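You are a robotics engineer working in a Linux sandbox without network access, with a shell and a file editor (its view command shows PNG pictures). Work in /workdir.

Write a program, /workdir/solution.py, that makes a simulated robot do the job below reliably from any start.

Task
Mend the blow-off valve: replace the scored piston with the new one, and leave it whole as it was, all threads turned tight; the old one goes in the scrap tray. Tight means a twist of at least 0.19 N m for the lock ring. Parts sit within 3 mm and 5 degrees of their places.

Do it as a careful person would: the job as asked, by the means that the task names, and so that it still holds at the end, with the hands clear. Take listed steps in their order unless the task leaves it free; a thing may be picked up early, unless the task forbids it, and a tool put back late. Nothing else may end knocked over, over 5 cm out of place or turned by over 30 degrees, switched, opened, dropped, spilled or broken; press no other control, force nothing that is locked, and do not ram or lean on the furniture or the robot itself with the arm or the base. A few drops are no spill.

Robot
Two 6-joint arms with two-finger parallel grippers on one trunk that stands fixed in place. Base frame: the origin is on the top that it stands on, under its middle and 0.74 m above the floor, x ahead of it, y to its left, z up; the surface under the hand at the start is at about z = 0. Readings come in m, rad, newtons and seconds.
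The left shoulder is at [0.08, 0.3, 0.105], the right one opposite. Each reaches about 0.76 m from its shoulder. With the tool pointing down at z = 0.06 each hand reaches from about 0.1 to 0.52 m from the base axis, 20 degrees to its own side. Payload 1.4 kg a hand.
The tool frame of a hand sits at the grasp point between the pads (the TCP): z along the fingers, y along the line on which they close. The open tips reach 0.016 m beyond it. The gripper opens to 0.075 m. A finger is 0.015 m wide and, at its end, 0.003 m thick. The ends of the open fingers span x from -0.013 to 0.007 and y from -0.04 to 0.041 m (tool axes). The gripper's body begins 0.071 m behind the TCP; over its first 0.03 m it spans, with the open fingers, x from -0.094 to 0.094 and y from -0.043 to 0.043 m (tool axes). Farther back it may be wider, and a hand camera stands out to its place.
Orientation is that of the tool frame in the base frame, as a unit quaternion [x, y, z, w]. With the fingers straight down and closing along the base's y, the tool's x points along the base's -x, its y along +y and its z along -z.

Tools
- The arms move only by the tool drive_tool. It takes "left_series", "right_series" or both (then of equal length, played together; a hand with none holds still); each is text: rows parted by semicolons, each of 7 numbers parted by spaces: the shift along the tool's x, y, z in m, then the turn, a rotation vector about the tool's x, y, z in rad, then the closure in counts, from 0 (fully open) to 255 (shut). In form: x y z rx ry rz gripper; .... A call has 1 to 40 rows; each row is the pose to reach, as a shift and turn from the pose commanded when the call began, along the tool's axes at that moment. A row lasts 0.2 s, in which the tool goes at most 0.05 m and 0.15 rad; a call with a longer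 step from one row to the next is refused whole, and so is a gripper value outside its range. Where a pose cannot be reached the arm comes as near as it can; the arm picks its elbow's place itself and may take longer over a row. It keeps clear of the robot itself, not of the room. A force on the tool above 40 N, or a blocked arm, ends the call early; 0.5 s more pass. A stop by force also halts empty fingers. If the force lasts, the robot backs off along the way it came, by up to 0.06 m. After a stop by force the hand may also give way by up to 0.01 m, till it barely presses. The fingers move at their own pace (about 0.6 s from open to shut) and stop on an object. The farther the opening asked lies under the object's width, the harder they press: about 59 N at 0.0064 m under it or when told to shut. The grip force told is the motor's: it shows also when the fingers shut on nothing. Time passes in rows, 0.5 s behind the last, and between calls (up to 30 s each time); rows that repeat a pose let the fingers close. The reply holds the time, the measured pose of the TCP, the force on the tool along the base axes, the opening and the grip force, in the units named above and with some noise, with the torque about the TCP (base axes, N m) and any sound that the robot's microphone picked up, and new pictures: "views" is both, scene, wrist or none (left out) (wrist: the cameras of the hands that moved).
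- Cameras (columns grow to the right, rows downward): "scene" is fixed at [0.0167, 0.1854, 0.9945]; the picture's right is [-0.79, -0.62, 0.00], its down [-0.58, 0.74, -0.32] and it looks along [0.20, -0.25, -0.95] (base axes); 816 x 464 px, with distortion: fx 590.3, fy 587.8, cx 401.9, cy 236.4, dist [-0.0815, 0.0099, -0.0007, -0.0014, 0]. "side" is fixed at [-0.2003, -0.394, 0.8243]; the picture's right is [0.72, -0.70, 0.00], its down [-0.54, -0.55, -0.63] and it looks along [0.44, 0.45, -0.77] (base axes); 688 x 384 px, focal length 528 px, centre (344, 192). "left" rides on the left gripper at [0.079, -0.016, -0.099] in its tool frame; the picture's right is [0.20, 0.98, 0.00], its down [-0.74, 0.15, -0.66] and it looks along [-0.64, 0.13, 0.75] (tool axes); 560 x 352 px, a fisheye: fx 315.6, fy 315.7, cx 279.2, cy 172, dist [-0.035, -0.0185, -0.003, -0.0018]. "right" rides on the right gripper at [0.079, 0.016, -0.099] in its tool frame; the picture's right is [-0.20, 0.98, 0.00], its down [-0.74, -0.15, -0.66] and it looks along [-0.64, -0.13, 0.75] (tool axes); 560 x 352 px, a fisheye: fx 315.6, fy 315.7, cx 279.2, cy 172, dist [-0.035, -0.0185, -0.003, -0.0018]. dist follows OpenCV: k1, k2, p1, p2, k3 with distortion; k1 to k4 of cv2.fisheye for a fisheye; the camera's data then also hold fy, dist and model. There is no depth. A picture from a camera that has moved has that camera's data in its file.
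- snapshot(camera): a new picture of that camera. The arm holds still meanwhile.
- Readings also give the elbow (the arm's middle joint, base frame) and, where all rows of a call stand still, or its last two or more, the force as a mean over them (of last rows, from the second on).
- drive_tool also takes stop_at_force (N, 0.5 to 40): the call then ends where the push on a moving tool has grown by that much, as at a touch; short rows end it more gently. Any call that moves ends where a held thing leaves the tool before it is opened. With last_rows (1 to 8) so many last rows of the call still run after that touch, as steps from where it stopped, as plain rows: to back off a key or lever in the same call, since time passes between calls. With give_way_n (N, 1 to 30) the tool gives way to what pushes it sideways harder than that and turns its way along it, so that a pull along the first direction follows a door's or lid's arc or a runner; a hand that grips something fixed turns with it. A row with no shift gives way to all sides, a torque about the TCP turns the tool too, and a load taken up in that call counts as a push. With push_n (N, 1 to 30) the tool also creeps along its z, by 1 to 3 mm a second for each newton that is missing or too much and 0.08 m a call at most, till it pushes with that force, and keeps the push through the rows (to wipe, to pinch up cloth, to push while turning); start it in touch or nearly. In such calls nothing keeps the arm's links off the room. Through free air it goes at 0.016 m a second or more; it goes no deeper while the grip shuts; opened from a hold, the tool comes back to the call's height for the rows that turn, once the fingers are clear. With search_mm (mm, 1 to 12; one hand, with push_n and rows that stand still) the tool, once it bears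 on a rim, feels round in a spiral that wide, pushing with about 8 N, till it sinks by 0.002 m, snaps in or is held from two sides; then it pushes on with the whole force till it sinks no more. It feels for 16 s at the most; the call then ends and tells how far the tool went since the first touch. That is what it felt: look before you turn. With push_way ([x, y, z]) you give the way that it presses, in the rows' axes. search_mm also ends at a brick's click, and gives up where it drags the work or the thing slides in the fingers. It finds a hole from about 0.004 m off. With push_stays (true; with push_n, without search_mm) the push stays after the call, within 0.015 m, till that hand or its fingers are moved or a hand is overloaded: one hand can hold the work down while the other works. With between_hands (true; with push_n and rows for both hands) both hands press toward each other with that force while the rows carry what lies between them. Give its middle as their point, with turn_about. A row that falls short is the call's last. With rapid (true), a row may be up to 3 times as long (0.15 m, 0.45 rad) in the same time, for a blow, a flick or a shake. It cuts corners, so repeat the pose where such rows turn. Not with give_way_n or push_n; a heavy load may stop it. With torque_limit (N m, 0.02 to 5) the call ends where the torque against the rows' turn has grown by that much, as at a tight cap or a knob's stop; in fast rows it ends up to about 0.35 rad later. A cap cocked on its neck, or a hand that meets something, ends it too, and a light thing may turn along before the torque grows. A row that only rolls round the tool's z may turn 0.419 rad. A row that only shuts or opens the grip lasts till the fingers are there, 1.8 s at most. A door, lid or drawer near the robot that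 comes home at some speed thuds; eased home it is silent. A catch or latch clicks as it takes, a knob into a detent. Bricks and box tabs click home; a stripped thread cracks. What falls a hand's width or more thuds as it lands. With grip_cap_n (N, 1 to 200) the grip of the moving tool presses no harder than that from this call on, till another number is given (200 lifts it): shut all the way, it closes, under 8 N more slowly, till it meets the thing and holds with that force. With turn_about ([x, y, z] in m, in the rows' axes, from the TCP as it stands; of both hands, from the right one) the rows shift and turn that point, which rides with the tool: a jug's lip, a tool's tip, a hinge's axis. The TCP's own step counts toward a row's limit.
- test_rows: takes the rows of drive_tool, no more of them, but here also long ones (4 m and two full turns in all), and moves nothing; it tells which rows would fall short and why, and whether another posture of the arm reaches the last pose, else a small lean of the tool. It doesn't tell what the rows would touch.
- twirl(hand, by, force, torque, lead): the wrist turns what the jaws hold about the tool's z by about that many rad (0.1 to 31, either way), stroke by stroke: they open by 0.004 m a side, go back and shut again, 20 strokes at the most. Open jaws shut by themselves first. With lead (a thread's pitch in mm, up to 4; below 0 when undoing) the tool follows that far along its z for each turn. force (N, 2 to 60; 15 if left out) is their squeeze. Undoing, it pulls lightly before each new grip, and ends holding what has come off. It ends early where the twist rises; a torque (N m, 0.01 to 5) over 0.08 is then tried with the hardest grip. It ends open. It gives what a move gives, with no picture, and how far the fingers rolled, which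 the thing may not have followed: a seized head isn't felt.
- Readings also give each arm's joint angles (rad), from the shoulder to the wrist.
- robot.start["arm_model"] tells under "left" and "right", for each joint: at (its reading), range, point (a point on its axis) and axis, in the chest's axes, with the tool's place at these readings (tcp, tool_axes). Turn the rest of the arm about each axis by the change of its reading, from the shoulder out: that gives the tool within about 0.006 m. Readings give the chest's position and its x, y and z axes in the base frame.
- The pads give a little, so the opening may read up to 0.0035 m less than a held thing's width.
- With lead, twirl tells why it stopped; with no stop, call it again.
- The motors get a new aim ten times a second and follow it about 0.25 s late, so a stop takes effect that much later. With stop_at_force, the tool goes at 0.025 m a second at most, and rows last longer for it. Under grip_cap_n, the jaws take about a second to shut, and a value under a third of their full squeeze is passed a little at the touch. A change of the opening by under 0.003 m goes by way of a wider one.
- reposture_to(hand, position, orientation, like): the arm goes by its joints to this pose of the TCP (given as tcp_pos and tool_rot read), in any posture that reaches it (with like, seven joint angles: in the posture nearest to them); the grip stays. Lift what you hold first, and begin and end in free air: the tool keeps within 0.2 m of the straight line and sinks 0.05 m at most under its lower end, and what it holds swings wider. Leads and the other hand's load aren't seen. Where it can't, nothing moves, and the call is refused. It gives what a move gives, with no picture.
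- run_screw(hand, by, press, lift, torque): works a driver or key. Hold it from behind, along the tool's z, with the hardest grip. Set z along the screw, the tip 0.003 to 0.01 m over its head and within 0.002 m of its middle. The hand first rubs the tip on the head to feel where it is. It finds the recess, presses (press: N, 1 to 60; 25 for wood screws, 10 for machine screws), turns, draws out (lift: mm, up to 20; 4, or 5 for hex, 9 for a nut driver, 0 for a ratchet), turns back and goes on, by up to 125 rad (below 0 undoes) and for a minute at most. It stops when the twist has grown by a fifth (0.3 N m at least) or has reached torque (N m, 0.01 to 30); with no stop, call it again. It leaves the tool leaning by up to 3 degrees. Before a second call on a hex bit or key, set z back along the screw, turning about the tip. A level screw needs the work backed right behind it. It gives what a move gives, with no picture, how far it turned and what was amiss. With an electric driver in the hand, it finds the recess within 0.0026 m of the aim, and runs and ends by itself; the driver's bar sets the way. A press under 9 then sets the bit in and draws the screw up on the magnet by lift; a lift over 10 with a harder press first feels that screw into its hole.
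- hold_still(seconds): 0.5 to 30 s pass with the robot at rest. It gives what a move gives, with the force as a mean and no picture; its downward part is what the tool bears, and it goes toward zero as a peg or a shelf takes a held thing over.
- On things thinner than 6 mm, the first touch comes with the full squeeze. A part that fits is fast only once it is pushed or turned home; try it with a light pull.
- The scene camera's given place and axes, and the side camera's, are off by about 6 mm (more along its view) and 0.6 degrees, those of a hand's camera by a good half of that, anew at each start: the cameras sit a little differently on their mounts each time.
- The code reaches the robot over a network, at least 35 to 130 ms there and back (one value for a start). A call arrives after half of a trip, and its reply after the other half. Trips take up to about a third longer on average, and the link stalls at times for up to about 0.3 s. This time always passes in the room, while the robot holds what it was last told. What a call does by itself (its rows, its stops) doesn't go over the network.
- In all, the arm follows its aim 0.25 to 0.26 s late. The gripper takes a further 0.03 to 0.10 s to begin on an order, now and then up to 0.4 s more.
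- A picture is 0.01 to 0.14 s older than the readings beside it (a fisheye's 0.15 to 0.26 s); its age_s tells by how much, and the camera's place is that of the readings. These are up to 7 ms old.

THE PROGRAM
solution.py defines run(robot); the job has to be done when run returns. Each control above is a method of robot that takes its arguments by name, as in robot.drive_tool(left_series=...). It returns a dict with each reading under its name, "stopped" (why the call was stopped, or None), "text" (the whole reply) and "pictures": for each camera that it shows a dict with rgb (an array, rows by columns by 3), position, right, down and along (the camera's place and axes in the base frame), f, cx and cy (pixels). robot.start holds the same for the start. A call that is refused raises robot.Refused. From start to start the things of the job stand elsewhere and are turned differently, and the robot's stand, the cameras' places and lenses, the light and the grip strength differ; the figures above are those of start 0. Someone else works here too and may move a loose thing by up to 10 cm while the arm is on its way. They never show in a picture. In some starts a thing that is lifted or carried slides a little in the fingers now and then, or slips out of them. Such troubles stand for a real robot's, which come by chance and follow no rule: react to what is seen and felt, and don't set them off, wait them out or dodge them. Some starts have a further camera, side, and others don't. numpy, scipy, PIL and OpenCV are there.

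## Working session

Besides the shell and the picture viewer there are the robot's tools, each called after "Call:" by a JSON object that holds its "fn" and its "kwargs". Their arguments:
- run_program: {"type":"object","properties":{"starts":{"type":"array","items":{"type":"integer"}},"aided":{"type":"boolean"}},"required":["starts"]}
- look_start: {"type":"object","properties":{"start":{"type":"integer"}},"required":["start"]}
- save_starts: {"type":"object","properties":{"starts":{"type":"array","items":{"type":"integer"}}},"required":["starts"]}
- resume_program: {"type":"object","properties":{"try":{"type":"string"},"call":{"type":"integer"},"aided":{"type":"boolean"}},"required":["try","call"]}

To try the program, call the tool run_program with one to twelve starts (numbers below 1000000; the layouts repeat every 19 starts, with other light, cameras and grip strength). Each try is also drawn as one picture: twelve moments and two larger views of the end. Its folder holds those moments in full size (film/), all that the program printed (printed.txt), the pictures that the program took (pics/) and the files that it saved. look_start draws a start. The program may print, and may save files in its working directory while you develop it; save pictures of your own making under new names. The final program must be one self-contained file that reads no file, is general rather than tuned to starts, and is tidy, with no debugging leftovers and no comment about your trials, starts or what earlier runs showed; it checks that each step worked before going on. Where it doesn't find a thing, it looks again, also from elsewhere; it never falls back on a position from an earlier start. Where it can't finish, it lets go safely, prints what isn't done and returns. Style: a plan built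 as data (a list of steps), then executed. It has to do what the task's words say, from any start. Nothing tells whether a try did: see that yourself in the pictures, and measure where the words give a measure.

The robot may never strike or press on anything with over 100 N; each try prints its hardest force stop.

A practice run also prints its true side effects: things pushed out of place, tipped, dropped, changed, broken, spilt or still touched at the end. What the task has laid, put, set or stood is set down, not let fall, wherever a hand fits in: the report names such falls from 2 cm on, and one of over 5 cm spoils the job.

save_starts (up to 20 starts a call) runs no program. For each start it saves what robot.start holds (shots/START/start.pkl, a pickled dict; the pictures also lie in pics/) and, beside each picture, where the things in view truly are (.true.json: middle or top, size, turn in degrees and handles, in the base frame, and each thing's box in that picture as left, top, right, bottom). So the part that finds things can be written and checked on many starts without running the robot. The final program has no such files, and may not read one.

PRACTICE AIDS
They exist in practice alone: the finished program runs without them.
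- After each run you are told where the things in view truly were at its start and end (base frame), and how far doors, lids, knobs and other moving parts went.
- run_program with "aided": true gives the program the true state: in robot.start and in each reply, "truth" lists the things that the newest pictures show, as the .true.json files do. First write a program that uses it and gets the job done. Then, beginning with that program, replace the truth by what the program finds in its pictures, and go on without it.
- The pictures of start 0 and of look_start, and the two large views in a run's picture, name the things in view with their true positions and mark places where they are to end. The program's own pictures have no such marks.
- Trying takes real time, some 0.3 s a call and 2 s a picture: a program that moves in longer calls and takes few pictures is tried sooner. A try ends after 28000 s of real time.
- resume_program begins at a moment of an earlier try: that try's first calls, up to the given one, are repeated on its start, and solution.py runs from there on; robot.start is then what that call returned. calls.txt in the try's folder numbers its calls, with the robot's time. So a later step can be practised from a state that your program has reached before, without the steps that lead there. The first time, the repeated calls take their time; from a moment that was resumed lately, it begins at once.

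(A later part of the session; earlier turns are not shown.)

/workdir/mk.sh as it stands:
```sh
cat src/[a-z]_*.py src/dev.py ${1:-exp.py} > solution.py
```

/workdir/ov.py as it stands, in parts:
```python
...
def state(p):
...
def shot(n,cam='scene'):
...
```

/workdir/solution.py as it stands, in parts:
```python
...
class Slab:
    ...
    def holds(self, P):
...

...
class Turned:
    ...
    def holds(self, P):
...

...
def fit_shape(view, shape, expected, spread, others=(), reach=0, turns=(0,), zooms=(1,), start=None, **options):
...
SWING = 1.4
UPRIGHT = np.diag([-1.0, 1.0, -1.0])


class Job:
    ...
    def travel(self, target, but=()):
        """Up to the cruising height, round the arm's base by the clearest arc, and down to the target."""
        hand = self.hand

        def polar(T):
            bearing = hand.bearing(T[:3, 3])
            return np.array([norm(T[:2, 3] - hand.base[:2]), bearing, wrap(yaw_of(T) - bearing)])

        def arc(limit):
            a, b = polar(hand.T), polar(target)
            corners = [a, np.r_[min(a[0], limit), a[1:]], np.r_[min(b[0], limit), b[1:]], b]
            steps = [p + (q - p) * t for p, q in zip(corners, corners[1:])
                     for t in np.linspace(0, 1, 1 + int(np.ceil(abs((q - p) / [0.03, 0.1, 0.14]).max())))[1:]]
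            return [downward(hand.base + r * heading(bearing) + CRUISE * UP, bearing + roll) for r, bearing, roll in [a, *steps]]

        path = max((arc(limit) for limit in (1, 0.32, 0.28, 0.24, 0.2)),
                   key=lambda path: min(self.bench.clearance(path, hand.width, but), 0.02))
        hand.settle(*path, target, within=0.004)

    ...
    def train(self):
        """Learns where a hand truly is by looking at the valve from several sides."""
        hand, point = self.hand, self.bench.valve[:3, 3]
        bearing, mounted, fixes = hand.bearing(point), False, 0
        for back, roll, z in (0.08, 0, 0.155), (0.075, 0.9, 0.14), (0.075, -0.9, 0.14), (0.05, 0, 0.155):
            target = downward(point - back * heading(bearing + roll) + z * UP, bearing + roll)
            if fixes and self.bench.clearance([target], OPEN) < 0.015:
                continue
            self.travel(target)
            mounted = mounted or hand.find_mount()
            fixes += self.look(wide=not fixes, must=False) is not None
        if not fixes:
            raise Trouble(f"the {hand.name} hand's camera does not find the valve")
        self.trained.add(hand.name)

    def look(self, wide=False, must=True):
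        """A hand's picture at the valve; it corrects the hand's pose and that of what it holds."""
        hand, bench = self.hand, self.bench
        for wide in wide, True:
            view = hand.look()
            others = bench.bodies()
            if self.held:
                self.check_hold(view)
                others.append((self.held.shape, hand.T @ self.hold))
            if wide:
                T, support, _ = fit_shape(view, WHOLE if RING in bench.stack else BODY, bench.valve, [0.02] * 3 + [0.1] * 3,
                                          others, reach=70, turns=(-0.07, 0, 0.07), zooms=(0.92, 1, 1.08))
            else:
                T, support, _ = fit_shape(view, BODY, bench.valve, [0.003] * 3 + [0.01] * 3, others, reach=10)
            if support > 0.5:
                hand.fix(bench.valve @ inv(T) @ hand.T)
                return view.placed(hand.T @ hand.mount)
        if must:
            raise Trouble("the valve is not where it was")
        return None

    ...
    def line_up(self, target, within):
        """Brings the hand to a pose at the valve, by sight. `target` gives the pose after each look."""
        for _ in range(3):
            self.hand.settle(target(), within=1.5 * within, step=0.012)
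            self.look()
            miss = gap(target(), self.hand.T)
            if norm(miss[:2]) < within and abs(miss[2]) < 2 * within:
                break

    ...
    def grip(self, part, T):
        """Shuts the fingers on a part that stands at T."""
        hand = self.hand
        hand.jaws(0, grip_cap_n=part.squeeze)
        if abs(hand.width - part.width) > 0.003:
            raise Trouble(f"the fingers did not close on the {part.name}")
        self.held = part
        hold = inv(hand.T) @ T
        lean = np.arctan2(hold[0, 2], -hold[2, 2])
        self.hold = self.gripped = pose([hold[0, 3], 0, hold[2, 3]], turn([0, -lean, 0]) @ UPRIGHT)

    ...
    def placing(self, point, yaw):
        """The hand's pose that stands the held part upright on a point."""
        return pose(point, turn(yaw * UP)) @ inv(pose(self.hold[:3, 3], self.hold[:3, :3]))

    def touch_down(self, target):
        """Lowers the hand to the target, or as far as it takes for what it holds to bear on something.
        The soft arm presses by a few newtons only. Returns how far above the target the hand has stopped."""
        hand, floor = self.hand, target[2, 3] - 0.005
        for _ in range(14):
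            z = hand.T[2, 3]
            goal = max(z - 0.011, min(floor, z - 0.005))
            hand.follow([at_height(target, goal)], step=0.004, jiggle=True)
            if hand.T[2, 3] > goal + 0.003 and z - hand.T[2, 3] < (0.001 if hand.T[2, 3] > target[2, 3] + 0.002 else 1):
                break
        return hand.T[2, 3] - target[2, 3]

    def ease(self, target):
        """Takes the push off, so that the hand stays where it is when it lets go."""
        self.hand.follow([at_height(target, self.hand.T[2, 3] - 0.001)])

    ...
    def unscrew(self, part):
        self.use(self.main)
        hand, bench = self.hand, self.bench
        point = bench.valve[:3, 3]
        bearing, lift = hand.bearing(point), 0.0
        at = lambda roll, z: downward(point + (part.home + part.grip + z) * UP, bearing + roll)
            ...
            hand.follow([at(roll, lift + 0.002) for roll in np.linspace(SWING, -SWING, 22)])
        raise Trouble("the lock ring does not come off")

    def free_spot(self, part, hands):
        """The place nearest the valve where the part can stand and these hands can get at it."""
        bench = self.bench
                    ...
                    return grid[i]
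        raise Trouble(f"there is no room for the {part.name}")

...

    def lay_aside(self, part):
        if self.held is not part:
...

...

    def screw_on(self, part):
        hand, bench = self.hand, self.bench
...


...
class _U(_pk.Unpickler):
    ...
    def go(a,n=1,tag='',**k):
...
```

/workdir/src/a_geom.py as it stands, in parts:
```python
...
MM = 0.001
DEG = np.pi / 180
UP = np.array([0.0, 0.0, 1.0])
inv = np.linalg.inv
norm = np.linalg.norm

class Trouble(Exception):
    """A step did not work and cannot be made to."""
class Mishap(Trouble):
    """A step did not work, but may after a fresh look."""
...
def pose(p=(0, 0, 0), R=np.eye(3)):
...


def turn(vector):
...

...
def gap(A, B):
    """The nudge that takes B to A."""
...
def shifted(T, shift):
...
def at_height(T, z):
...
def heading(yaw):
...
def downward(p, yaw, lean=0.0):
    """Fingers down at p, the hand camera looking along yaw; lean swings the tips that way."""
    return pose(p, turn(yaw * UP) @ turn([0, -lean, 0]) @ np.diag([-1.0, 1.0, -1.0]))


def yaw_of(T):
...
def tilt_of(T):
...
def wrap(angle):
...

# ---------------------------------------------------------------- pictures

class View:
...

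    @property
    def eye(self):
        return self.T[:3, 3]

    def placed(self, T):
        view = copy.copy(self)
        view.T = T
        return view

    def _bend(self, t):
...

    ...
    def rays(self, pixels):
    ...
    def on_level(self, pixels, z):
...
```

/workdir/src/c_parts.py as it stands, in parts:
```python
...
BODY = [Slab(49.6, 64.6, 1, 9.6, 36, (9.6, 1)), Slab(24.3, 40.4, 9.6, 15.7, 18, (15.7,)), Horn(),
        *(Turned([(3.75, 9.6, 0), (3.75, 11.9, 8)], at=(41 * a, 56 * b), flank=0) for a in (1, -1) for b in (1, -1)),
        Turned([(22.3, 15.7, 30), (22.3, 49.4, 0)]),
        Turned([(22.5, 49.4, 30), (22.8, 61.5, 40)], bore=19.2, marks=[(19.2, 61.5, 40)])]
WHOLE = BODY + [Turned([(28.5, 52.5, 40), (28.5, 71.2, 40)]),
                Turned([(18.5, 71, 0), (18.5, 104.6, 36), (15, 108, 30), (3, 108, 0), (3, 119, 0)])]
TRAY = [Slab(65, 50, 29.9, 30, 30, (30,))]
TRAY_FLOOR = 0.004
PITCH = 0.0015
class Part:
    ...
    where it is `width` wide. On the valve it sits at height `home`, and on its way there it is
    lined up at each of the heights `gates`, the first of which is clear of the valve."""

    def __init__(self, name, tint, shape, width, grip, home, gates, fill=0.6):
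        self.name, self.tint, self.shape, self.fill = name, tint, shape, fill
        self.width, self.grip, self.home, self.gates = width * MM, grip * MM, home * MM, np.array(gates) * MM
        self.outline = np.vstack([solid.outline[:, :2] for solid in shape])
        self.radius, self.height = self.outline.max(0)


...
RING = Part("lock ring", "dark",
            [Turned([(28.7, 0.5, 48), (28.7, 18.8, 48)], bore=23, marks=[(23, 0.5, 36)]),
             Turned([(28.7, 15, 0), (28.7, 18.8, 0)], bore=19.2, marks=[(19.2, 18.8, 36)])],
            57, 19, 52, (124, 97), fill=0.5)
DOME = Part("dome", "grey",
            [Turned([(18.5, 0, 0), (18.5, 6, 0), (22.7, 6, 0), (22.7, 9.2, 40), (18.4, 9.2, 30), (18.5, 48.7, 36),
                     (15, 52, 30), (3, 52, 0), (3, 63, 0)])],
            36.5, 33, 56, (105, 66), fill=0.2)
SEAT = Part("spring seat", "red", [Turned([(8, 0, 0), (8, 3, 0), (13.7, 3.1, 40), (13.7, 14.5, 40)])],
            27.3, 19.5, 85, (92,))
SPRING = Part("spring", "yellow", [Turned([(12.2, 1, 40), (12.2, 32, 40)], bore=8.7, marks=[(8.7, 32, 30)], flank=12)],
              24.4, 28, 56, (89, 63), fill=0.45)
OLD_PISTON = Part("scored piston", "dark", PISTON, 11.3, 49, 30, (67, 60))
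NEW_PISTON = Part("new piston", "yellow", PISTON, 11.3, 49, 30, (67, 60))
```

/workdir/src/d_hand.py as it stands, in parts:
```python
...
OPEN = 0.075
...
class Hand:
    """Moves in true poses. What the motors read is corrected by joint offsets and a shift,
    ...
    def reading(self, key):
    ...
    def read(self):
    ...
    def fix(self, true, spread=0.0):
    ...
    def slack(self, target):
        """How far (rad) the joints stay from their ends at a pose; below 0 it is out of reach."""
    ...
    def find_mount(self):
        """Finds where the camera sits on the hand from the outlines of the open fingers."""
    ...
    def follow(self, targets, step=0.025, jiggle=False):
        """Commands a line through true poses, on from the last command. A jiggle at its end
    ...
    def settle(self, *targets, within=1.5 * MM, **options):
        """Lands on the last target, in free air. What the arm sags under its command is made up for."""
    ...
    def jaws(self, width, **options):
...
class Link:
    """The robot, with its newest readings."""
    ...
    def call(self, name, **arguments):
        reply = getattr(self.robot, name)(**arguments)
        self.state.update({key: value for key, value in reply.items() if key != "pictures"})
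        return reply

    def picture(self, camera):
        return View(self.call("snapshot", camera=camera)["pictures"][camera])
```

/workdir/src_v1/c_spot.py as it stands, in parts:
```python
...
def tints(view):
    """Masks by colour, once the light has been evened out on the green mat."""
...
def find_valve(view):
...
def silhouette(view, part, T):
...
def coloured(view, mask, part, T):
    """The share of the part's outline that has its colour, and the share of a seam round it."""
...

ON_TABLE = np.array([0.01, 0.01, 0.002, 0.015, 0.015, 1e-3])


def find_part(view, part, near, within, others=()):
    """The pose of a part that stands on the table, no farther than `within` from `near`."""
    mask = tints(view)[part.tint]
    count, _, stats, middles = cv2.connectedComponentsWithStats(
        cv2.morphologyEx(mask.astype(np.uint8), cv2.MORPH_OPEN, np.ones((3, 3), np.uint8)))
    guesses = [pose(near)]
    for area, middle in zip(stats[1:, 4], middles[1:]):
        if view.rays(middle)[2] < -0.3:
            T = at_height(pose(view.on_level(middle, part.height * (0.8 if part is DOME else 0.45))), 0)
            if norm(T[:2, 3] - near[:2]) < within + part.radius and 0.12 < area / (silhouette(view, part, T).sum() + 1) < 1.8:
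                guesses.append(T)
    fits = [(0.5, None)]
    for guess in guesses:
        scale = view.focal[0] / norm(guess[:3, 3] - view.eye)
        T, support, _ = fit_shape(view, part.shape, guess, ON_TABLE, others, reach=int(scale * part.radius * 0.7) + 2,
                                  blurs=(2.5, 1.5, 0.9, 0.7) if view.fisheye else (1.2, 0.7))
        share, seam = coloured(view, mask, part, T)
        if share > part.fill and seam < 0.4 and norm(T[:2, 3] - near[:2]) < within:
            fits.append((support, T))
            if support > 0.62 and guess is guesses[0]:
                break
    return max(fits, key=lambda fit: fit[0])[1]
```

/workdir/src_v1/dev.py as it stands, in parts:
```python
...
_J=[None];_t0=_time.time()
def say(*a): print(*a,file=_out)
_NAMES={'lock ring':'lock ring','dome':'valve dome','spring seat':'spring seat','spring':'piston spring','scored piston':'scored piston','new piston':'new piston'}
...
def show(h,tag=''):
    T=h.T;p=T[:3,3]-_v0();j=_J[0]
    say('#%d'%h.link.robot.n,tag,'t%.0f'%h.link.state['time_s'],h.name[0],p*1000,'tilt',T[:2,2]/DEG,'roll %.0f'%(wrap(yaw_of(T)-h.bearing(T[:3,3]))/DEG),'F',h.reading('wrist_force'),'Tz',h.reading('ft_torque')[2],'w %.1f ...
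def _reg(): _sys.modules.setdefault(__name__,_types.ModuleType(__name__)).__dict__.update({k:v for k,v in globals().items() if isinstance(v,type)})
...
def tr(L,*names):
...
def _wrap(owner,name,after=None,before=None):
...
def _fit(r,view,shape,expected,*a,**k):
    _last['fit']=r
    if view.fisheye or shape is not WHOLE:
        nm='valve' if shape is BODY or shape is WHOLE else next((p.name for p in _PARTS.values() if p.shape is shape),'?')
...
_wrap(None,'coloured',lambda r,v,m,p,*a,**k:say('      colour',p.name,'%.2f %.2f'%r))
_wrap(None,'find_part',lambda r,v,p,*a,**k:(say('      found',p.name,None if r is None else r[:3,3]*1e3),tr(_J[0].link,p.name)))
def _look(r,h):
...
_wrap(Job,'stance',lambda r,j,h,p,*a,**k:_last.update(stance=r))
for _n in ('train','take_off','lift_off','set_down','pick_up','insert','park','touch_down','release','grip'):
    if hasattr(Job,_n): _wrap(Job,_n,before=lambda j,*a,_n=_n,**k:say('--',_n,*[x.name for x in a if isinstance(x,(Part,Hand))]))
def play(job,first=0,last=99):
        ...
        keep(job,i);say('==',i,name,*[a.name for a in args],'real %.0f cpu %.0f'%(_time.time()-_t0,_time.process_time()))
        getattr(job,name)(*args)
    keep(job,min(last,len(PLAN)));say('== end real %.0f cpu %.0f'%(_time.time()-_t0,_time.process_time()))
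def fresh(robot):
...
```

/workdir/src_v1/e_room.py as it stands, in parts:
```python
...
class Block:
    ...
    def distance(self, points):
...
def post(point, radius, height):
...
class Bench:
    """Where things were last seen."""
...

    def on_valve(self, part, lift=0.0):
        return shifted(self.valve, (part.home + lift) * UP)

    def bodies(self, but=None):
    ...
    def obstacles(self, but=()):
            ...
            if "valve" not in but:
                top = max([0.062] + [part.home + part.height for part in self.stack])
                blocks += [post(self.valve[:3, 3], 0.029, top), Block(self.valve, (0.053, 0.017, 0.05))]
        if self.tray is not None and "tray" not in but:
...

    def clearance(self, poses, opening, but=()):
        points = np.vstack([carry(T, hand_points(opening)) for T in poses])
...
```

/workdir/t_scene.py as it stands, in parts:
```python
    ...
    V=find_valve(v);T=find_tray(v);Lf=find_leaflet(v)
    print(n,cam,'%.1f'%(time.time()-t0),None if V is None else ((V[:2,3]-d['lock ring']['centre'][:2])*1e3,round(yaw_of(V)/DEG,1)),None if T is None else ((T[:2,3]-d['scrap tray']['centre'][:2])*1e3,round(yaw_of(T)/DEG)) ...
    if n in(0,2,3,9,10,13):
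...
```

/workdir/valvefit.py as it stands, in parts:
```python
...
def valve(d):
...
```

View /workdir/v/m.png

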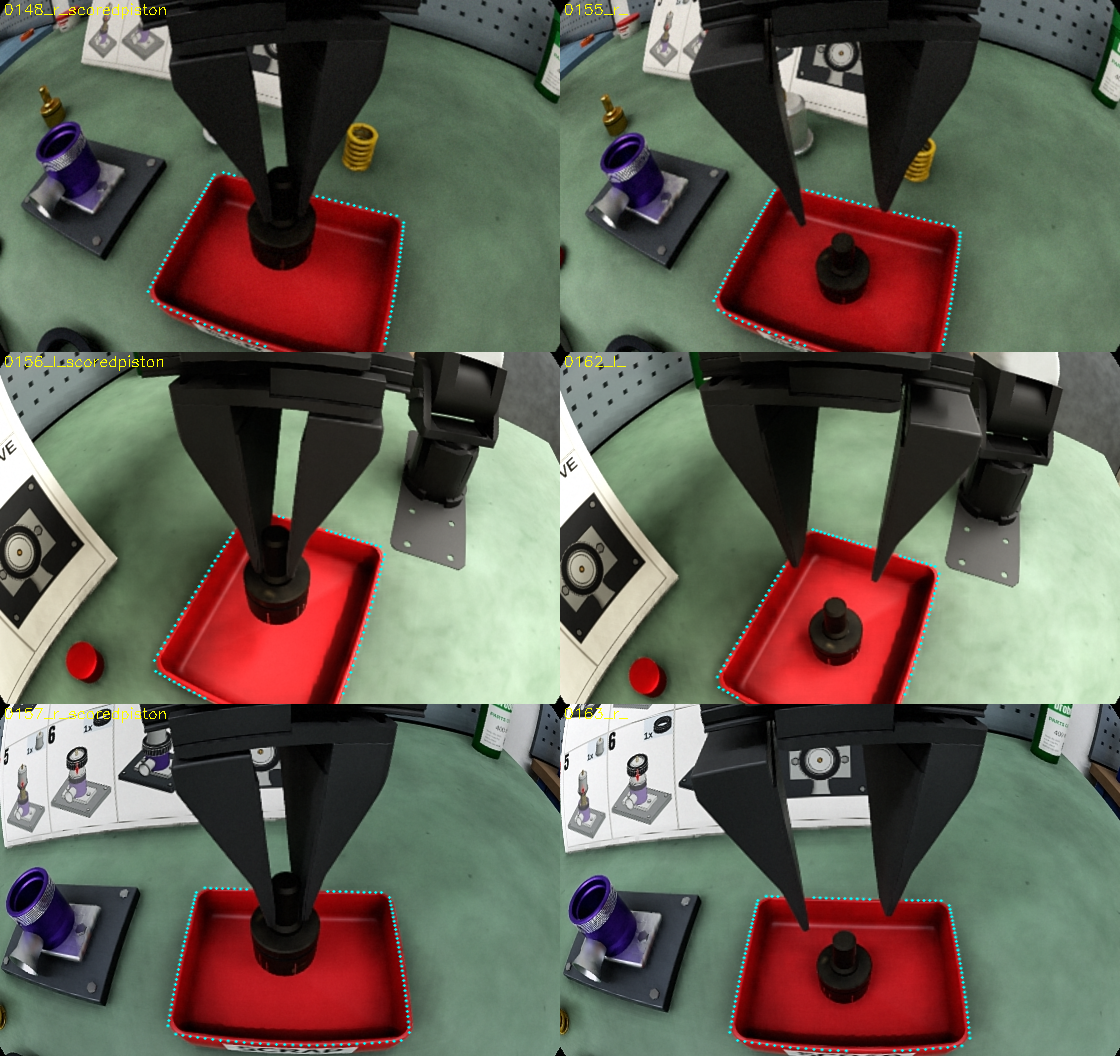

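```bash
cd /workdir && python3 - <<'E'
p='src/c_spot.py';s=open(p).read()
i=s.index('ON_TABLE = ')
s=s[:i]+'''ON_TABLE = np.array([0.01, 0.01, 0.002, 0.015, 0.015, 1e-3])


def fit_standing(view, part, guess, others):
    scale = view.focal[0] / norm(guess[:3, 3] - view.eye)
    return fit_shape(view, part.shape, guess, ON_TABLE, others, reach=int(scale * part.radius * 0.7) + 2,
                     blurs=(2.5, 1.5, 0.9, 0.7) if view.fisheye else (1.2, 0.7))[:2]


def find_part(view, part, allowed, others=()):
    """The pose of a part that stands on the table at a point that is `allowed`."""
    mask = tints(view)[part.tint]
    count, _, stats, middles = cv2.connectedComponentsWithStats(
        cv2.morphologyEx(mask.astype(np.uint8), cv2.MORPH_OPEN, np.ones((3, 3), np.uint8)))
    fits = [(0.5, None)]
    for area, middle in zip(stats[1:, 4], middles[1:]):
        if view.rays(middle)[2] < -0.3:
            T = at_height(pose(view.on_level(middle, part.height * (0.8 if part is DOME else 0.45))), 0)
            if allowed(T[:3, 3]) and 0.12 < area / (silhouette(view, part, T).sum() + 1) < 1.8:
                T, support = fit_standing(view, part, T, others)
                share, seam = coloured(view, mask, part, T)
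                if share > part.fill and seam < 0.5:
                    fits.append((support, T))
    return max(fits, key=lambda fit: fit[0])[1]


def find_again(view, part, point, others):
    """The pose of a part that should stand near a point."""
    T, support = fit_standing(view, part, pose(point), others)
    if support < 0.62:
        T = find_part(view, part, lambda p: norm(p[:2] - point[:2]) < 0.035, others)
    if T is None:
        raise Mishap(f"the {part.name} does not stand where it should")
    return T


def find_hold(view, part, expected, spread, others):
    """Where a part sits in the fingers, in the hand's frame. It may have slid down or swung."""
    T, support, _ = fit_shape(view, part.shape, expected, spread, others)
    if support < 0.68:
        fits = [fit_shape(view, part.shape, pose([expected[0, 3], 0, z], turn([0, swing, 0]) @ UPRIGHT),
                          [0.003, 0.001, 0.004, 0.01, 0.1, 1e-3], others)
                for z in np.arange(part.grip, part.height + 0.018, 0.004) for swing in (0, 0.2, -0.2)]
        slid, better, _ = max(fits, key=lambda fit: fit[1])
        if better > support + 0.1:
            return slid, better
    return T, support


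'''
open(p,'w').write(s)
p='src/a_geom.py';s=open(p).read()
s=s.replace("inv = np.linalg.inv\n","UPRIGHT = np.diag([-1.0, 1.0, -1.0])\ninv = np.linalg.inv\n").replace("turn([0, -lean, 0]) @ np.diag([-1.0, 1.0, -1.0]))","turn([0, -lean, 0]) @ UPRIGHT)")
open(p,'w').write(s)
p='src/e_room.py';s=open(p).read()
s=s.replace('''    def on_valve(self, part, lift=0.0):''','''    @property
    def axis(self):
        return self.valve[:3, 3]

    @property
    def top(self):
        return max([0.062] + [part.home + part.height for part in self.stack])

    def on_valve(self, part, lift=0.0):''')
s=s.replace('''                top = max([0.062] + [part.home + part.height for part in self.stack])
                blocks += [post(self.valve[:3, 3], 0.029, top), ''','''                blocks += [post(self.axis, 0.029, self.top), ''')
s=s.replace('''    def clearance(self''','''    def open_ground(self, point):
        """Whether a point lies where the hands work and nothing known stands."""
        taken = [T[:2, 3] for T in self.loose.values()] + ([] if self.valve is None else [self.axis[:2]])
        return (point[0] > 0.03 and min(norm(point - base) for base in self.bases) < 0.52
                and all(norm(point[:2] - p) > 0.022 for p in taken))

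    def clearance(self''')
open(p,'w').write(s)
E
cat > src/f_job.py <<'E'
# ---------------------------------------------------------------- the job

CRUISE = 0.155
SWING = 1.4                 # half a stroke on the lock ring
SQUEEZE = 35
INSET = 0.0015              # a part is gripped this far toward the broad side of the fingers
RISING, TIGHT, AT_STOP = 0.22, 0.3, 0.55        # twist as read, with the joints' friction in it (N m)


def gripping(part, point, yaw):
    """The hand's pose for gripping a part that stands on a point."""
    return downward(point + part.grip * UP - INSET * heading(yaw), yaw)


def opening(part):
    return min(OPEN, part.width + 0.022)


class Job:
    def __init__(self, robot):
        self.link = Link(robot)
        self.hands = [Hand(self.link, name) for name in ("left", "right")]
        self.bench = Bench([hand.base for hand in self.hands])
        self.hand = self.main = self.held = self.hold = self.gripped = None
        self.trained = set()

    # ---- getting about

    def travel(self, target, but=()):
        """Up to the cruising height, round the arm's base by the clearest arc, and down to the target."""
        hand = self.hand
        height = max(CRUISE, self.bench.top + 0.012 + (self.hold[2, 3] if self.held else 0))

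        def polar(T):
            bearing = hand.bearing(T[:3, 3])
            return np.array([norm(T[:2, 3] - hand.base[:2]), bearing, wrap(yaw_of(T) - bearing)])

        def arc(limit):
            a, b = polar(hand.T), polar(target)
            corners = [a, np.r_[np.clip(a[0], 0.17, limit), a[1:]], np.r_[np.clip(b[0], 0.17, limit), b[1:]], b]
            steps = [p + (q - p) * t for p, q in zip(corners, corners[1:])
                     for t in np.linspace(0, 1, 1 + int(np.ceil(abs((q - p) / [0.03, 0.1, 0.14]).max())))[1:]]
            return [downward(hand.base + r * heading(bearing) + height * UP, bearing + roll) for r, bearing, roll in [a, *steps]]

        path = max((arc(limit) for limit in (1, 0.32, 0.28, 0.24, 0.2)),
                   key=lambda path: min(self.bench.clearance(path, hand.width, but), 0.02))
        hand.settle(*path, target, within=0.004)

    def rise(self, z):
        self.hand.follow([at_height(downward(self.hand.T[:3, 3], yaw_of(self.hand.T)), z)], step=0.012)

    def park(self):
        hand = self.hand
        if hand is not None:
            self.travel(downward(hand.base + 0.24 * heading(1.2 * hand.side) + CRUISE * UP, 1.2 * hand.side))
            self.hand = None

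    def switch(self, hand):
        if hand is not self.hand:
            self.park()
            self.hand = hand

    def use(self, hand):
        self.switch(hand)
        if hand.name not in self.trained:
            self.train()

    def stance(self, hand, part, point, lifts, but):
        """How well (1 at best, below 0 not at all) a hand can grip a part over a point, and at which yaw."""
        bearing, best = hand.bearing(point), (-9.0, 0.0)
        for roll in sorted(np.linspace(-1.8, 1.8, 13), key=abs):
            if best[0] < 1 - 0.1 * abs(roll):
                poses = [gripping(part, point + z * UP, bearing + roll) for z in lifts]
                room = self.bench.clearance(poses, opening(part), but) / 0.02
                best = max(best, (min(1, room, *(hand.slack(T) / 0.12 for T in poses)) - 0.1 * abs(roll), bearing + roll))
        return best

    def stance_at_valve(self, hand, part):
        return self.stance(hand, part, self.bench.axis, (part.home, part.gates[0]), ["valve"])

    def stance_at(self, hand, part, point, but=()):
        return self.stance(hand, part, point, (0, 0.03), [part, *but])

    def best_hand(self, part, point, but=()):
        """The hand that does best both at the valve and at a point, and how well."""
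        scores = [min(self.stance_at_valve(hand, part)[0], self.stance_at(hand, part, point, but)[0]) for hand in self.hands]
        return max(zip(self.hands, scores), key=lambda pair: pair[1] + 0.2 * (pair[0] is self.hand))

    def free_spot(self, part, hands):
        """The place nearest the valve where the part can stand and these hands can get at it."""
        bench = self.bench
        grid = np.array([[x, y, 0] for x in np.arange(0.08, 0.45, 0.015) for y in np.arange(-0.55, 0.55, 0.015)])
        room = np.min([block.distance(grid) for block in bench.obstacles([part])], 0) - part.radius
        cost = norm(grid - bench.axis, axis=1) + 6 * np.maximum(0.05 - room, 0)
        for hand in hands:
            cost += 4 * np.maximum(abs(norm(grid - hand.base, axis=1) - 0.26) - 0.08, 0)
        order = [i for i in np.argsort(cost) if room[i] > 0.02][:40]
        for least in 0.85, 0.5, 0.1:
            for i in order:
                if all(self.stance_at(hand, part, grid[i])[0] > least for hand in hands):
                    return grid[i]
        raise Trouble(f"there is no room for the {part.name}")

    # ---- seeing

    def views(self):
        """Pictures of the bench: from the fixed cameras, then from the hands all round their reach."""
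        self.park()
        for camera in "scene", "side", "scene":
            if camera in self.link.state["pictures"]:
                yield self.link.picture(camera)
        for hand in self.hands:
            self.switch(hand)
            for bearing, roll in (0.6, 0), (0, 0), (-0.6, 0), (-1.2, 0), (-1.0, -0.9), (-0.2, -1.5), (-0.8, 1.5):
                self.travel(downward(hand.base + 0.2 * heading(bearing * hand.side) + CRUISE * UP, (bearing + roll) * hand.side))
                yield hand.look()

    def search(self, name, find):
        for view in self.views():
            found = find(view)
            if found is not None:
                return found
        raise Trouble(f"the {name} is nowhere to be seen")

    def locate(self, part):
        """Finds a part that is not in the fingers: in its place on the valve, or on the table."""
        bench = self.bench
        bench.loose.pop(part, None)
        bench.stack = [other for other in bench.stack if other is not part]
        if self.hand is not None and self.hand.name in self.trained and norm(self.hand.T[:2, 3] - bench.axis[:2]) < 0.06:
            self.travel(downward(bench.axis + CRUISE * UP, self.stance_at_valve(self.hand, part)[1]), ["valve"])
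            if self.lift_of(part, self.look()) is not None:
                bench.stack.append(part)
                return
        bench.loose[part] = self.search(part.name, lambda view: find_part(view, part, bench.open_ground, bench.bodies()))

    def train(self):
        """Learns where a hand truly is by looking at the valve from several sides."""
        hand, point = self.hand, self.bench.axis
        bearing, mounted, fixes = hand.bearing(point), False, 0
        hand.jaws(OPEN)
        for back, roll, z in (0.08, 0, 0.155), (0.075, 0.9, 0.14), (0.075, -0.9, 0.14), (0.05, 0, 0.155):
            target = downward(point - back * heading(bearing + roll) + z * UP, bearing + roll)
            if fixes and self.bench.clearance([target], OPEN) < 0.015:
                continue
            self.travel(target)
            mounted = mounted or hand.find_mount()
            fixes += self.look(wide=not fixes, must=False) is not None
        if not fixes:
            raise Mishap(f"the {hand.name} hand's camera does not find the valve")
        self.trained.add(hand.name)

    def look(self, wide=False, must=True):
        """A hand's picture at the valve; it corrects the hand's pose and that of what it holds."""
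        hand, bench = self.hand, self.bench
        for wide in wide, True:
            view = hand.look()
            others = bench.bodies()
            if self.held:
                self.check_hold(view)
                others.append((self.held.shape, hand.T @ self.hold))
            if wide:
                T, support, _ = fit_shape(view, WHOLE if RING in bench.stack else BODY, bench.valve, [0.02] * 3 + [0.1] * 3,
                                          others, reach=70, turns=(-0.07, 0, 0.07), zooms=(0.92, 1, 1.08))
            else:
                T, support, _ = fit_shape(view, BODY, bench.valve, [0.003] * 3 + [0.01] * 3, others, reach=10)
            if support > 0.5:
                hand.fix(bench.valve @ inv(T) @ hand.T)
                return view.placed(hand.T @ hand.mount)
        if must:
            raise Mishap("the valve is not where it should be")
        return None

    def check_hold(self, view):
        """The first picture of a grip tells how far ahead the part sits, later ones whether it has slid."""
        hand, first = self.hand, self.gripped is None
        others = [(shape, inv(hand.T) @ T) for shape, T in [(BODY, self.bench.valve), *self.bench.bodies()]]
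        spread = [0.003, 0.001, 0.001, 0.01, 0.02, 1e-3] if first else [0.0012, 0.001, 0.003, 0.01, 0.03, 1e-3]
        T, support = find_hold(view.placed(hand.mount), self.held, self.hold if first else self.gripped, spread, others)
        if support > 0.4:
            self.hold = T
        if first or norm(gap(self.hold, self.gripped)[:3]) > 0.004:
            self.gripped = self.hold

    @property
    def slid(self):
        return self.hold[2, 3] - self.held.grip > 0.005 or -self.hold[2, 2] < np.cos(5 * DEG)

    def lift_of(self, part, view):
        """How far above its place on the valve a part is seen to sit; None if it does not sit there."""
        bench = self.bench
        others = [(BODY, bench.valve), *bench.bodies(but=part)]
        T, support, _ = max((fit_shape(view, part.shape, bench.on_valve(part, lift), [0.001, 0.001, 0.003, 0.03, 0.03, 1e-3], others)
                             for lift in (0, 0.004)), key=lambda fit: fit[1])
        miss = gap(T, bench.on_valve(part))
        if support > 0.5 and norm(miss[:2]) < 0.003 and tilt_of(T) < 4 * DEG and -0.003 < miss[2] < part.rest + 0.003:
            return miss[2]
        return None

    def check_tray(self, view):
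        part = self.held or OLD_PISTON
        T = self.hand.T @ self.hold if self.held else self.bench.loose[part]
        tray, support, _ = fit_shape(view, TRAY, self.bench.tray, [0.01, 0.01, 0.003, 0.01, 0.01, 0.05], [(part.shape, T)], reach=30)
        if support < 0.55 or norm(tray[:2, 3] - T[:2, 3]) > 0.025:
            self.bench.tray = None
            raise Mishap("the scrap tray is not where it should be")

    def line_up(self, target, within):
        """Brings the hand to a pose at the valve, by sight. `target` gives the pose after each look."""
        for _ in range(3):
            self.hand.settle(target(), within=1.5 * within, step=0.012)
            self.look()
            miss = gap(target(), self.hand.T)
            if norm(miss[:2]) < within and abs(miss[2]) < 2 * within:
                break

    # ---- gripping and letting go

    def grip(self, part, T):
        """Shuts the fingers on a part that stands at T."""
        hand = self.hand
        hand.jaws(0, grip_cap_n=SQUEEZE)
        if not -0.004 < hand.width - part.width < 0.002:
            raise Mishap(f"the fingers did not close on the {part.name}")
        hold = inv(hand.T) @ T
        lean = np.arctan2(hold[0, 2], -hold[2, 2])
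        self.held, self.gripped = part, None
        self.hold = pose([hold[0, 3], 0, hold[2, 3]], turn([0, -lean, 0]) @ UPRIGHT)

    def release(self):
        part, self.held = self.held, None
        self.hand.jaws(opening(part))

    def placing(self, point, yaw):
        """The hand's pose that stands the held part upright on a point."""
        return pose(point, turn(yaw * UP)) @ inv(self.hold)

    def touch_down(self, target):
        """Lowers the hand to the target, or as far as it takes for what it holds to bear on something.
        The soft arm presses by a few newtons only. Returns how far above the target the hand has stopped."""
        hand, floor = self.hand, target[2, 3] - 0.005
        for _ in range(14):
            z = hand.T[2, 3]
            goal = max(z - 0.011, min(floor, z - 0.005))
            hand.follow([at_height(target, goal)], step=0.004, jiggle=True)
            if hand.T[2, 3] > goal + 0.003 and z - hand.T[2, 3] < (0.001 if hand.T[2, 3] > target[2, 3] + 0.002 else 1):
                break
        return hand.T[2, 3] - target[2, 3]

    def ease(self, target):
        """Takes the push off, so that the hand stays where it is when it lets go."""
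        self.hand.follow([at_height(target, self.hand.T[2, 3] - 0.001)])

    # ---- at the table

    def pick_up(self, part, hand):
        self.use(hand)
        bench = self.bench
        point = bench.loose[part][:3, 3]
        yaw = self.stance_at(hand, part, point)[1]
        self.travel(downward(point - 0.015 * heading(yaw) + 0.11 * UP, yaw))
        hand.jaws(opening(part))
        for lift in part.height + 0.025 - part.grip, 0, None:
            point = find_again(hand.look(), part, point, bench.bodies(but=part))[:3, 3]
            if lift is not None:
                hand.settle(gripping(part, point + lift * UP, yaw), step=0.012)
        self.grip(part, pose(point))
        del bench.loose[part]
        self.check_hold(hand.look())
        self.rise(hand.T[2, 3] + 0.025)

    def set_down(self, point, in_tray=False):
        hand, part, bench = self.hand, self.held, self.bench
        but = ["tray"] * in_tray
        yaw = self.stance_at(hand, part, point, but)[1]
        self.travel(self.placing(point + 0.04 * UP, yaw), but)
        view = hand.look()
        self.check_hold(view)
        if in_tray:
            self.check_tray(view)
        hand.follow([self.placing(point + 0.006 * UP, yaw)], step=0.008)
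        if self.touch_down(self.placing(point, yaw)) > 0.008:
            self.check_hold(hand.look())
            if self.touch_down(self.placing(point, yaw)) > 0.008:
                raise Mishap(f"something is in the way of the {part.name}")
        self.ease(self.placing(point, yaw))
        bench.loose[part] = pose((hand.T @ self.hold)[:3, 3])
        self.release()
        self.rise(max(0.1, point[2] + part.height + 0.04))
        view = hand.look()
        bench.loose[part] = find_again(view, part, bench.loose[part][:3, 3], bench.bodies(but=part))
        if in_tray:
            self.check_tray(view)

    # ---- at the valve

    def take_off(self, part, hand):
        self.use(hand)
        bench = self.bench
        yaw = hand.bearing(bench.axis) - SWING if part is RING else self.stance_at_valve(hand, part)[1]
        self.travel(gripping(part, bench.axis + (part.gates[0] + 0.005) * UP, yaw), ["valve"])
        hand.jaws(opening(part))
        self.look()
        if part is RING:
            self.unscrew(part)
        else:
            self.line_up(lambda: gripping(part, bench.axis + part.home * UP, yaw), 0.0012)
            self.grip(part, bench.on_valve(part))
        bench.stack.remove(part)
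        self.look()
        yaw = yaw_of(hand.T)
        hand.follow([self.placing(bench.axis + (part.gates[0] + 0.008) * UP, yaw)], step=0.005)
        self.look()
        if self.slid:
            self.lower_in(part, yaw)
            raise Mishap(f"the {part.name} slid in the fingers")

    def lower_in(self, part, yaw):
        """Lowers the held part into its place, feeling round for it if need be, and lets go."""
        hand, bench = self.hand, self.bench
        for z in part.gates:
            if z < (hand.T @ self.hold)[2, 3] + 0.004:
                self.line_up(lambda: self.placing(bench.axis + z * UP, yaw), 0.0008)
        for radius in 0, 0.002, 0.004:
            seated = self.placing(bench.axis + (part.home + part.rest) * UP, yaw)
            if radius:
                hand.follow([shifted(at_height(seated, hand.T[2, 3] - 0.005), radius * heading(a)) for a in np.arange(17) * np.pi / 8])
            self.touch_down(seated)
            self.ease(seated)
            self.look()
            if (hand.T @ self.hold)[2, 3] < part.home + part.rest + 0.0022:
                break
        else:
            raise Mishap(f"the {part.name} does not go into its place")
        self.release()
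        bench.stack.append(part)
        self.rise(part.home + part.height + 0.03)
        if self.lift_of(part, self.look()) is None:
            raise Mishap(f"the {part.name} does not sit in its place")

    def on_ring(self, roll, lift):
        axis = self.bench.axis
        return gripping(RING, axis + (RING.home + lift) * UP, self.hand.bearing(axis) + roll)

    def regrip_ring(self, roll, lift):
        """Swings the open hand round to a roll and grips the ring."""
        now = wrap(yaw_of(self.hand.T) - self.hand.bearing(self.bench.axis))
        if abs(now - roll) > 0.5:
            self.hand.follow([self.on_ring(r, lift + 0.002) for r in np.linspace(now, roll, 22)])
        self.line_up(lambda: self.on_ring(roll, lift), 0.0012)
        self.grip(RING, self.bench.on_valve(RING, lift))

    def unscrew(self, ring):
        """Turns the ring stroke by stroke, till it comes along with a light pull."""
        hand, lift, gain = self.hand, 0.0, PITCH * SWING / np.pi
        for _ in range(16):
            self.regrip_ring(-SWING, lift)
            hand.follow([self.on_ring(SWING * (2 * t - 1), lift + gain * t) for t in np.linspace(0, 1, 22)[1:]])
            lift = min(lift + gain, ring.rest)
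            low = hand.T[2, 3]
            hand.follow([self.on_ring(SWING, lift + 0.016)], step=0.004)
            if hand.T[2, 3] - low > 0.005:
                return
            hand.follow([self.on_ring(SWING, lift)], step=0.008)
            self.release()
        raise Trouble("the lock ring does not come off")

    def tighten(self, ring, lift):
        """Turns the ring down in short steps, and shorter ones once the twist rises, till it is at its stop."""
        hand, twists = self.hand, [0.0]
        for _ in range(16):
            self.regrip_ring(SWING, lift)
            roll, floor = SWING, hand.T[2, 3] - ring.home - ring.grip - 0.003
            while roll > -SWING:
                steps = np.array([0.07] if max(twists[-2:]) > RISING else [0.1, 0.2, 0.3])
                hand.follow([self.on_ring(r, floor) for r in roll - steps])
                roll -= steps[-1]
                twists.append(hand.reading("ft_torque")[2])
                if twists[-1] > AT_STOP and twists[-2] > RISING or min(twists[-8:]) > TIGHT:
                    self.release()
                    return
            lift = max(0, lift - PITCH * SWING / np.pi)
            self.release()
        raise Mishap("the lock ring does not come tight")

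    # ---- the steps of the plan

    def survey(self, new_part):
        """Takes both arms out of the way and finds the valve, the tray, the leaflet and the new part."""
        bench = self.bench
        for hand in self.hands:
            self.hand, T = hand, hand.T
            hand.follow([shifted(T, (0.22 - norm(T[:2, 3] - hand.base[:2])) * heading(hand.bearing(T[:3, 3])) + 0.02 * UP)])
            self.park()
        for view in self.views():
            for name, find in ("valve", find_valve), ("tray", find_tray), ("leaflet", find_leaflet):
                if getattr(bench, name) is None:
                    setattr(bench, name, find(view))
            if bench.valve is not None and bench.tray is not None and (bench.leaflet is not None or view.fisheye):
                break
        else:
            raise Trouble("the valve or the scrap tray is nowhere to be seen")
        self.main = min(self.hands, key=lambda hand: norm(hand.base - bench.axis))
        self.locate(new_part)

    def lay_aside(self, part):
        if part in self.bench.stack:
            self.take_off(part, self.main)
            self.set_down(self.free_spot(part, [self.main]))

    def scrap(self, part):
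        point = self.bench.tray[:3, 3] + TRAY_FLOOR * UP
        hand, score = self.best_hand(part, point, ["tray"])
        if part in self.bench.stack and score > 0.1:
            self.take_off(part, hand)
        else:
            self.lay_aside(part)
            self.fetch(part, max(self.hands, key=lambda hand: self.stance_at(hand, part, point, ["tray"])[0]))
        self.set_down(point, in_tray=True)

    def fetch(self, part, hand):
        """Picks a part up with this hand; the other one moves it first where that is better."""
        helper = self.hands[hand is self.hands[0]]
        own, other = (self.stance_at(h, part, self.bench.loose[part][:3, 3])[0] for h in (hand, helper))
        if own < 0.1 and other > own + 0.1:
            self.pick_up(part, helper)
            self.set_down(self.free_spot(part, self.hands))
        self.pick_up(part, hand)

    def put_on(self, part):
        bench = self.bench
        if part not in bench.stack:
            hand, score = self.best_hand(part, bench.loose[part][:3, 3])
            self.fetch(part, hand if score > 0.1 else self.main)
            yaw = self.stance_at_valve(self.hand, part)[1]
            self.travel(self.placing(bench.axis + (part.gates[0] + 0.012) * UP, yaw), ["valve"])
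            self.look()
            if self.slid:
                raise Mishap(f"the {part.name} slid in the fingers")
            self.lower_in(part, yaw)

    def screw_on(self, ring):
        self.put_on(ring)
        self.use(self.main)
        self.travel(self.on_ring(SWING, 0.075), ["valve"])
        self.hand.jaws(OPEN)
        self.tighten(ring, np.clip(self.lift_of(ring, self.look()) or 0, 0, ring.rest))
        self.rise(CRUISE)
        lift = self.lift_of(ring, self.look())
        if lift is None or lift > 0.002:
            self.lay_aside(ring)
            raise Mishap("the lock ring was not home")

    def withdraw(self, _):
        self.park()

    # ---- after a mishap

    def free_hand(self):
        """Stands what the hand still holds on a free spot, and opens it."""
        hand = self.hand
        if self.held and not hand.empty:
            self.rise(max(hand.T[2, 3], self.bench.top + 0.012 + self.hold[2, 3]))
            self.set_down(self.free_spot(self.held, [hand]))
        elif hand is not None and hand.closure == 255:
            self.held = None
            hand.jaws(max(hand.width + 0.012, 0.035))

    def recover(self, part):
        self.free_hand()
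        if self.main is not None:
            self.locate(part)
            if self.bench.tray is None:
                self.bench.tray = self.search("scrap tray", find_tray)


PLAN = [
    ("survey", NEW_PISTON),
    ("lay_aside", RING),
    ("lay_aside", DOME),
    ("lay_aside", SEAT),
    ("lay_aside", SPRING),
    ("scrap", OLD_PISTON),
    ("put_on", NEW_PISTON),
    ("put_on", SPRING),
    ("put_on", SEAT),
    ("put_on", DOME),
    ("screw_on", RING),
    ("withdraw", RING),
]
ATTEMPTS = 6


def carry_out(job, action, part):
    for attempt in range(ATTEMPTS):
        try:
            if attempt:
                job.recover(part)
            return getattr(job, action)(part)
        except Mishap as mishap:
            print(f"{action} ({part.name}): {mishap}")
    raise Trouble(f"{ATTEMPTS} attempts failed")


def run(robot):
    job = Job(robot)
    for index, step in enumerate(PLAN):
        try:
            carry_out(job, *step)
        except Trouble as trouble:
            print(f"Giving up: {trouble}. Not done:", ", ".join(f"{action} ({part.name})" for action, part in PLAN[index:]))
            for tidy in job.free_hand, job.free_hand, job.park:
                try:
                    tidy()
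                except Trouble as trouble:
                    print(f"While letting go: {trouble}")
            return
    print("The valve is whole again with the new piston; the scored one is in the scrap tray.")
E
python3 - <<'E'
p='/workdir/src/c_parts.py';s=open(p).read()
s=s.replace('''lined up at each of the heights `gates`, the first of which is clear of the valve."""''','''lined up at each of the heights `gates`, the first of which is clear of the valve. Unscrewed,
    it rests `rest` above its home. In a picture, at least the share `fill` of it has its tint."""''')
s=s.replace("gates, fill=0.6):","gates, rest=0.0, fill=0.6):").replace("        self.outline = np.vstack([solid","        self.rest = rest * MM\n        self.outline = np.vstack([solid")
s=s.replace("(124, 97), fill=0.5","(124, 97), rest=5, fill=0.5")
open(p,'w').write(s)
p='/workdir/src/d_hand.py';s=open(p).read()
s=s.replace('''        reply = getattr(self.robot, name)(**arguments)
''','''        try:
            reply = getattr(self.robot, name)(**arguments)
        except self.robot.Refused as refusal:
            raise Mishap(str(refusal))
''')
open(p,'w').write(s)
p='/workdir/src/dev.py';s=open(p).read()
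s=s.replace("""_wrap(None,'find_part',lambda r,v,p,*a,**k:(say('      found',p.name,None if r is None else r[:3,3]*1e3),tr(_J[0].link,p.name)))""",
"""for _n in 'find_part','find_again': _wrap(None,_n,lambda r,v,p,*a,**k:(say('      found',p.name,None if r is None else r[:3,3]*1e3),tr(_J[0].link,p.name)))
_wrap(Job,'lift_of',lambda r,j,p,v:(say('      lift_of',p.name,r),tr(j.link,p.name)))
_wrap(Job,'check_hold',lambda r,j,v:say('      hold',j.hold[:3,3]*1e3,'lean %.1f'%(np.arctan2(j.hold[0,2],-j.hold[2,2])/DEG)))""")
s=s.replace("'train','take_off','lift_off','set_down','pick_up','insert','park','touch_down','release','grip'","'train','take_off','lower_in','set_down','pick_up','park','touch_down','release','grip','recover','locate','tighten','free_hand'")
s=s.replace("        getattr(job,name)(*args)\n","        carry_out(job,name,*args)\n")
s=s.replace("def say(*a): print(*a,file=_out)","_print=print\ndef say(*a): _print(*a,file=_out)\ndef print(*a): _print(*a);say('!!',*a)")
s=s.replace("if view.fisheye or shape is not WHOLE:","if (view.fisheye or shape is not WHOLE) and not (len(a) and len(a[0]) and abs(a[0][4]-0.1)<1e-9 and a[0][0]==0.003):")
open(p,'w').write(s)
E
cat > exp.py <<'E'
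@guarded
def run(robot):
    play(fresh(robot))
E
sh mk.sh; python3 -m pyflakes solution.py 2>&1 | head; python3 -c "import ast;ast.parse(open('solution.py').read())"
```

```text
python3.13: No module named pyflakes
```

```bash
cd /workdir && python3 - <<'E'
p='src/f_job.py';s=open(p).read()
def rep(a,b):
    global s
    assert s.count(a)==1,a
    s=s.replace(a,b)
rep('''        hand.jaws(opening(part))
        self.look()
        if part is RING:
            self.unscrew(part)
''','''        hand.jaws(opening(part))
        view = self.look()
        if part is RING:
            self.unscrew(part, self.ring_lift(view))
''')
rep('''    def unscrew(self, ring):
        """Turns the ring stroke by stroke, till it comes along with a light pull."""
        hand, lift, gain = self.hand, 0.0, PITCH * SWING / np.pi
''','''    def unscrew(self, ring, lift):
        """Turns the ring stroke by stroke, till it comes along with a light pull."""
        hand, gain = self.hand, PITCH * SWING / np.pi
''')
rep('''    def on_ring(self, roll, lift):''','''    def ring_lift(self, view):
        return np.clip(self.lift_of(RING, view) or 0, 0, RING.rest)

    def on_ring(self, roll, lift):''')
rep("self.tighten(ring, np.clip(self.lift_of(ring, self.look()) or 0, 0, ring.rest))","self.tighten(ring, self.ring_lift(self.look()))")
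rep('''            while roll > -SWING:
                steps = np.array([0.07] if max(twists[-2:]) > RISING else [0.1, 0.2, 0.3])
''','''            while roll > 0.01 - SWING:
                steps = np.array([0.07] if max(twists[-2:]) > RISING else [0.14, 0.28])
''')
rep('''        bench.loose.pop(part, None)
        bench.stack = [other for other in bench.stack if other is not part]
        if self.hand is not None and self.hand.name in self.trained and norm(self.hand.T[:2, 3] - bench.axis[:2]) < 0.06:
            self.travel(downward(bench.axis + CRUISE * UP, self.stance_at_valve(self.hand, part)[1]), ["valve"])
            if self.lift_of(part, self.look()) is not None:
                bench.stack.append(part)
                return
''','''        bench.loose.pop(part, None)
        if part in bench.stack or self.hand is not None and norm(self.hand.T[:2, 3] - bench.axis[:2]) < 0.06:
            self.use(self.main)
            self.travel(downward(bench.axis + CRUISE * UP, self.stance_at_valve(self.hand, part)[1]), ["valve"])
            view = self.look()
            bench.stack = [other for other in bench.stack if other is not part]
            if self.lift_of(part, view) is not None:
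                bench.stack.append(part)
                return
''')
rep('''        for lift in part.height + 0.025 - part.grip, 0, None:
            point = find_again(hand.look(), part, point, bench.bodies(but=part))[:3, 3]
            if lift is not None:
                hand.settle(gripping(part, point + lift * UP, yaw), step=0.012)
        self.grip(part, pose(point))
''','''        hover = part.height + 0.025 - part.grip
        for _ in range(6):
            point = find_again(hand.look(), part, point, bench.bodies(but=part))[:3, 3]
            miss = gap(gripping(part, point, yaw), hand.T)
            if norm(miss[:3]) < 0.002:
                break
            if norm(miss[:2]) > 0.005:
                self.rise(max(hand.T[2, 3], part.grip + hover))
            hand.settle(gripping(part, point + hover * (norm(miss[:2]) > 0.005) * UP, yaw), step=0.012)
        self.grip(part, pose(point))
''')
i=s.index('    def free_hand(self):');j=s.index('PLAN = [')
s=s[:i]+'''    def free_hand(self):
        """Stands what the hand carries on a free spot, or else just opens it. Tells if it stood something."""
        hand = self.hand
        if self.held and self.held not in self.bench.stack and not hand.empty:
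            self.rise(max(hand.T[2, 3], self.bench.top + 0.012 + self.hold[2, 3]))
            self.set_down(self.free_spot(self.held, [hand]))
            return True
        if hand is not None and hand.closure == 255:
            self.held = None
            hand.jaws(max(hand.width + 0.015, 0.035))
        return False

    def recover(self, part):
        if self.main is not None:
            if not self.free_hand():
                self.locate(part)
            if self.bench.tray is None:
                self.bench.tray = self.search("scrap tray", find_tray)


'''+s[j:]
open(p,'w').write(s)
p='src/c_spot.py';s=open(p).read()
rep("np.arange(part.grip, part.height + 0.018, 0.004)","np.arange(part.grip - 0.004, part.height + 0.018, 0.004)")
open(p,'w').write(s)
E
sh mk.sh; cat > und.py <<'E'
"undefined names, roughly"
import ast,builtins,sys
t=ast.parse(open(sys.argv[1]).read());d=set(dir(builtins))
for n in ast.walk(t):
    if isinstance(n,(ast.FunctionDef,ast.ClassDef)): d.add(n.name)
    elif isinstance(n,ast.Name) and not isinstance(n.ctx,ast.Load): d.add(n.id)
    elif isinstance(n,ast.arg): d.add(n.arg)
    elif isinstance(n,ast.alias): d.add(n.asname or n.name)
    elif isinstance(n,ast.ExceptHandler) and n.name: d.add(n.name)
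print({n.id for n in ast.walk(t) if isinstance(n,ast.Name)}-d)
E
python3 und.py solution.py
cat > t4.py <<'E'
exec(open('ov.py').read())
for n in range(19):
    v,t=shot(n);b=Bench([np.array([.06,.3,0]),np.array([.06,-.3,0])]);b.valve=find_valve(v)
    T=find_part(v,NEW_PISTON,b.open_ground,b.bodies());t=t if isinstance(t,list) else t.get('things',t)
    c=[x['centre'] for x in t if x['name']=='new piston']
    print(n,None if T is None else T[:3,3]*1e3,c)
E
python3 t4.py
```

```text
set()
0 [295.89 114.24  -0.65] [[0.289, 0.124, 0.027]]
1 [151.4  213.63  -0.18] [[0.161, 0.202, 0.027]]
2 [196.56  98.04  -0.34] [[0.199, 0.097, 0.027]]
3 [311.27 247.2   -0.21] [[0.3, 0.238, 0.027]]
4 [223.6  175.3   -0.13] [[0.23, 0.165, 0.027]]
5 [138.15 112.15  -0.07] [[0.143, 0.118, 0.027]]
6 [149.54 131.58   0.01] [[0.149, 0.136, 0.027]]
7 [399.4  212.39  -0.26] [[0.408, 0.214, 0.027]]
8 [363.2   15.35  -0.34] [[0.363, 0.029, 0.027]]
9 [324.89 132.86  -0.07] [[0.328, 0.117, 0.027]]
10 [138.34 239.33  -0.56] [[0.14, 0.243, 0.027]]
11 [128.   167.28  -0.27] [[0.12, 0.151, 0.027]]
12 [409.86 212.76   0.01] [[0.401, 0.213, 0.027]]
13 [105.49  -2.92  -0.42] [[0.102, -0.018, 0.027]]
14 [182.52 117.02  -0.17] [[0.182, 0.112, 0.027]]
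15 [162.92 192.64  -0.59] [[0.158, 0.195, 0.027]]
16 [350.13 183.37  -0.22] [[0.333, 0.179, 0.027]]
17 [225.34  29.74  -0.03] [[0.22, 0.021, 0.027]]
18 [258.1  234.21  -0.67] [[0.261, 0.246, 0.027]]
```

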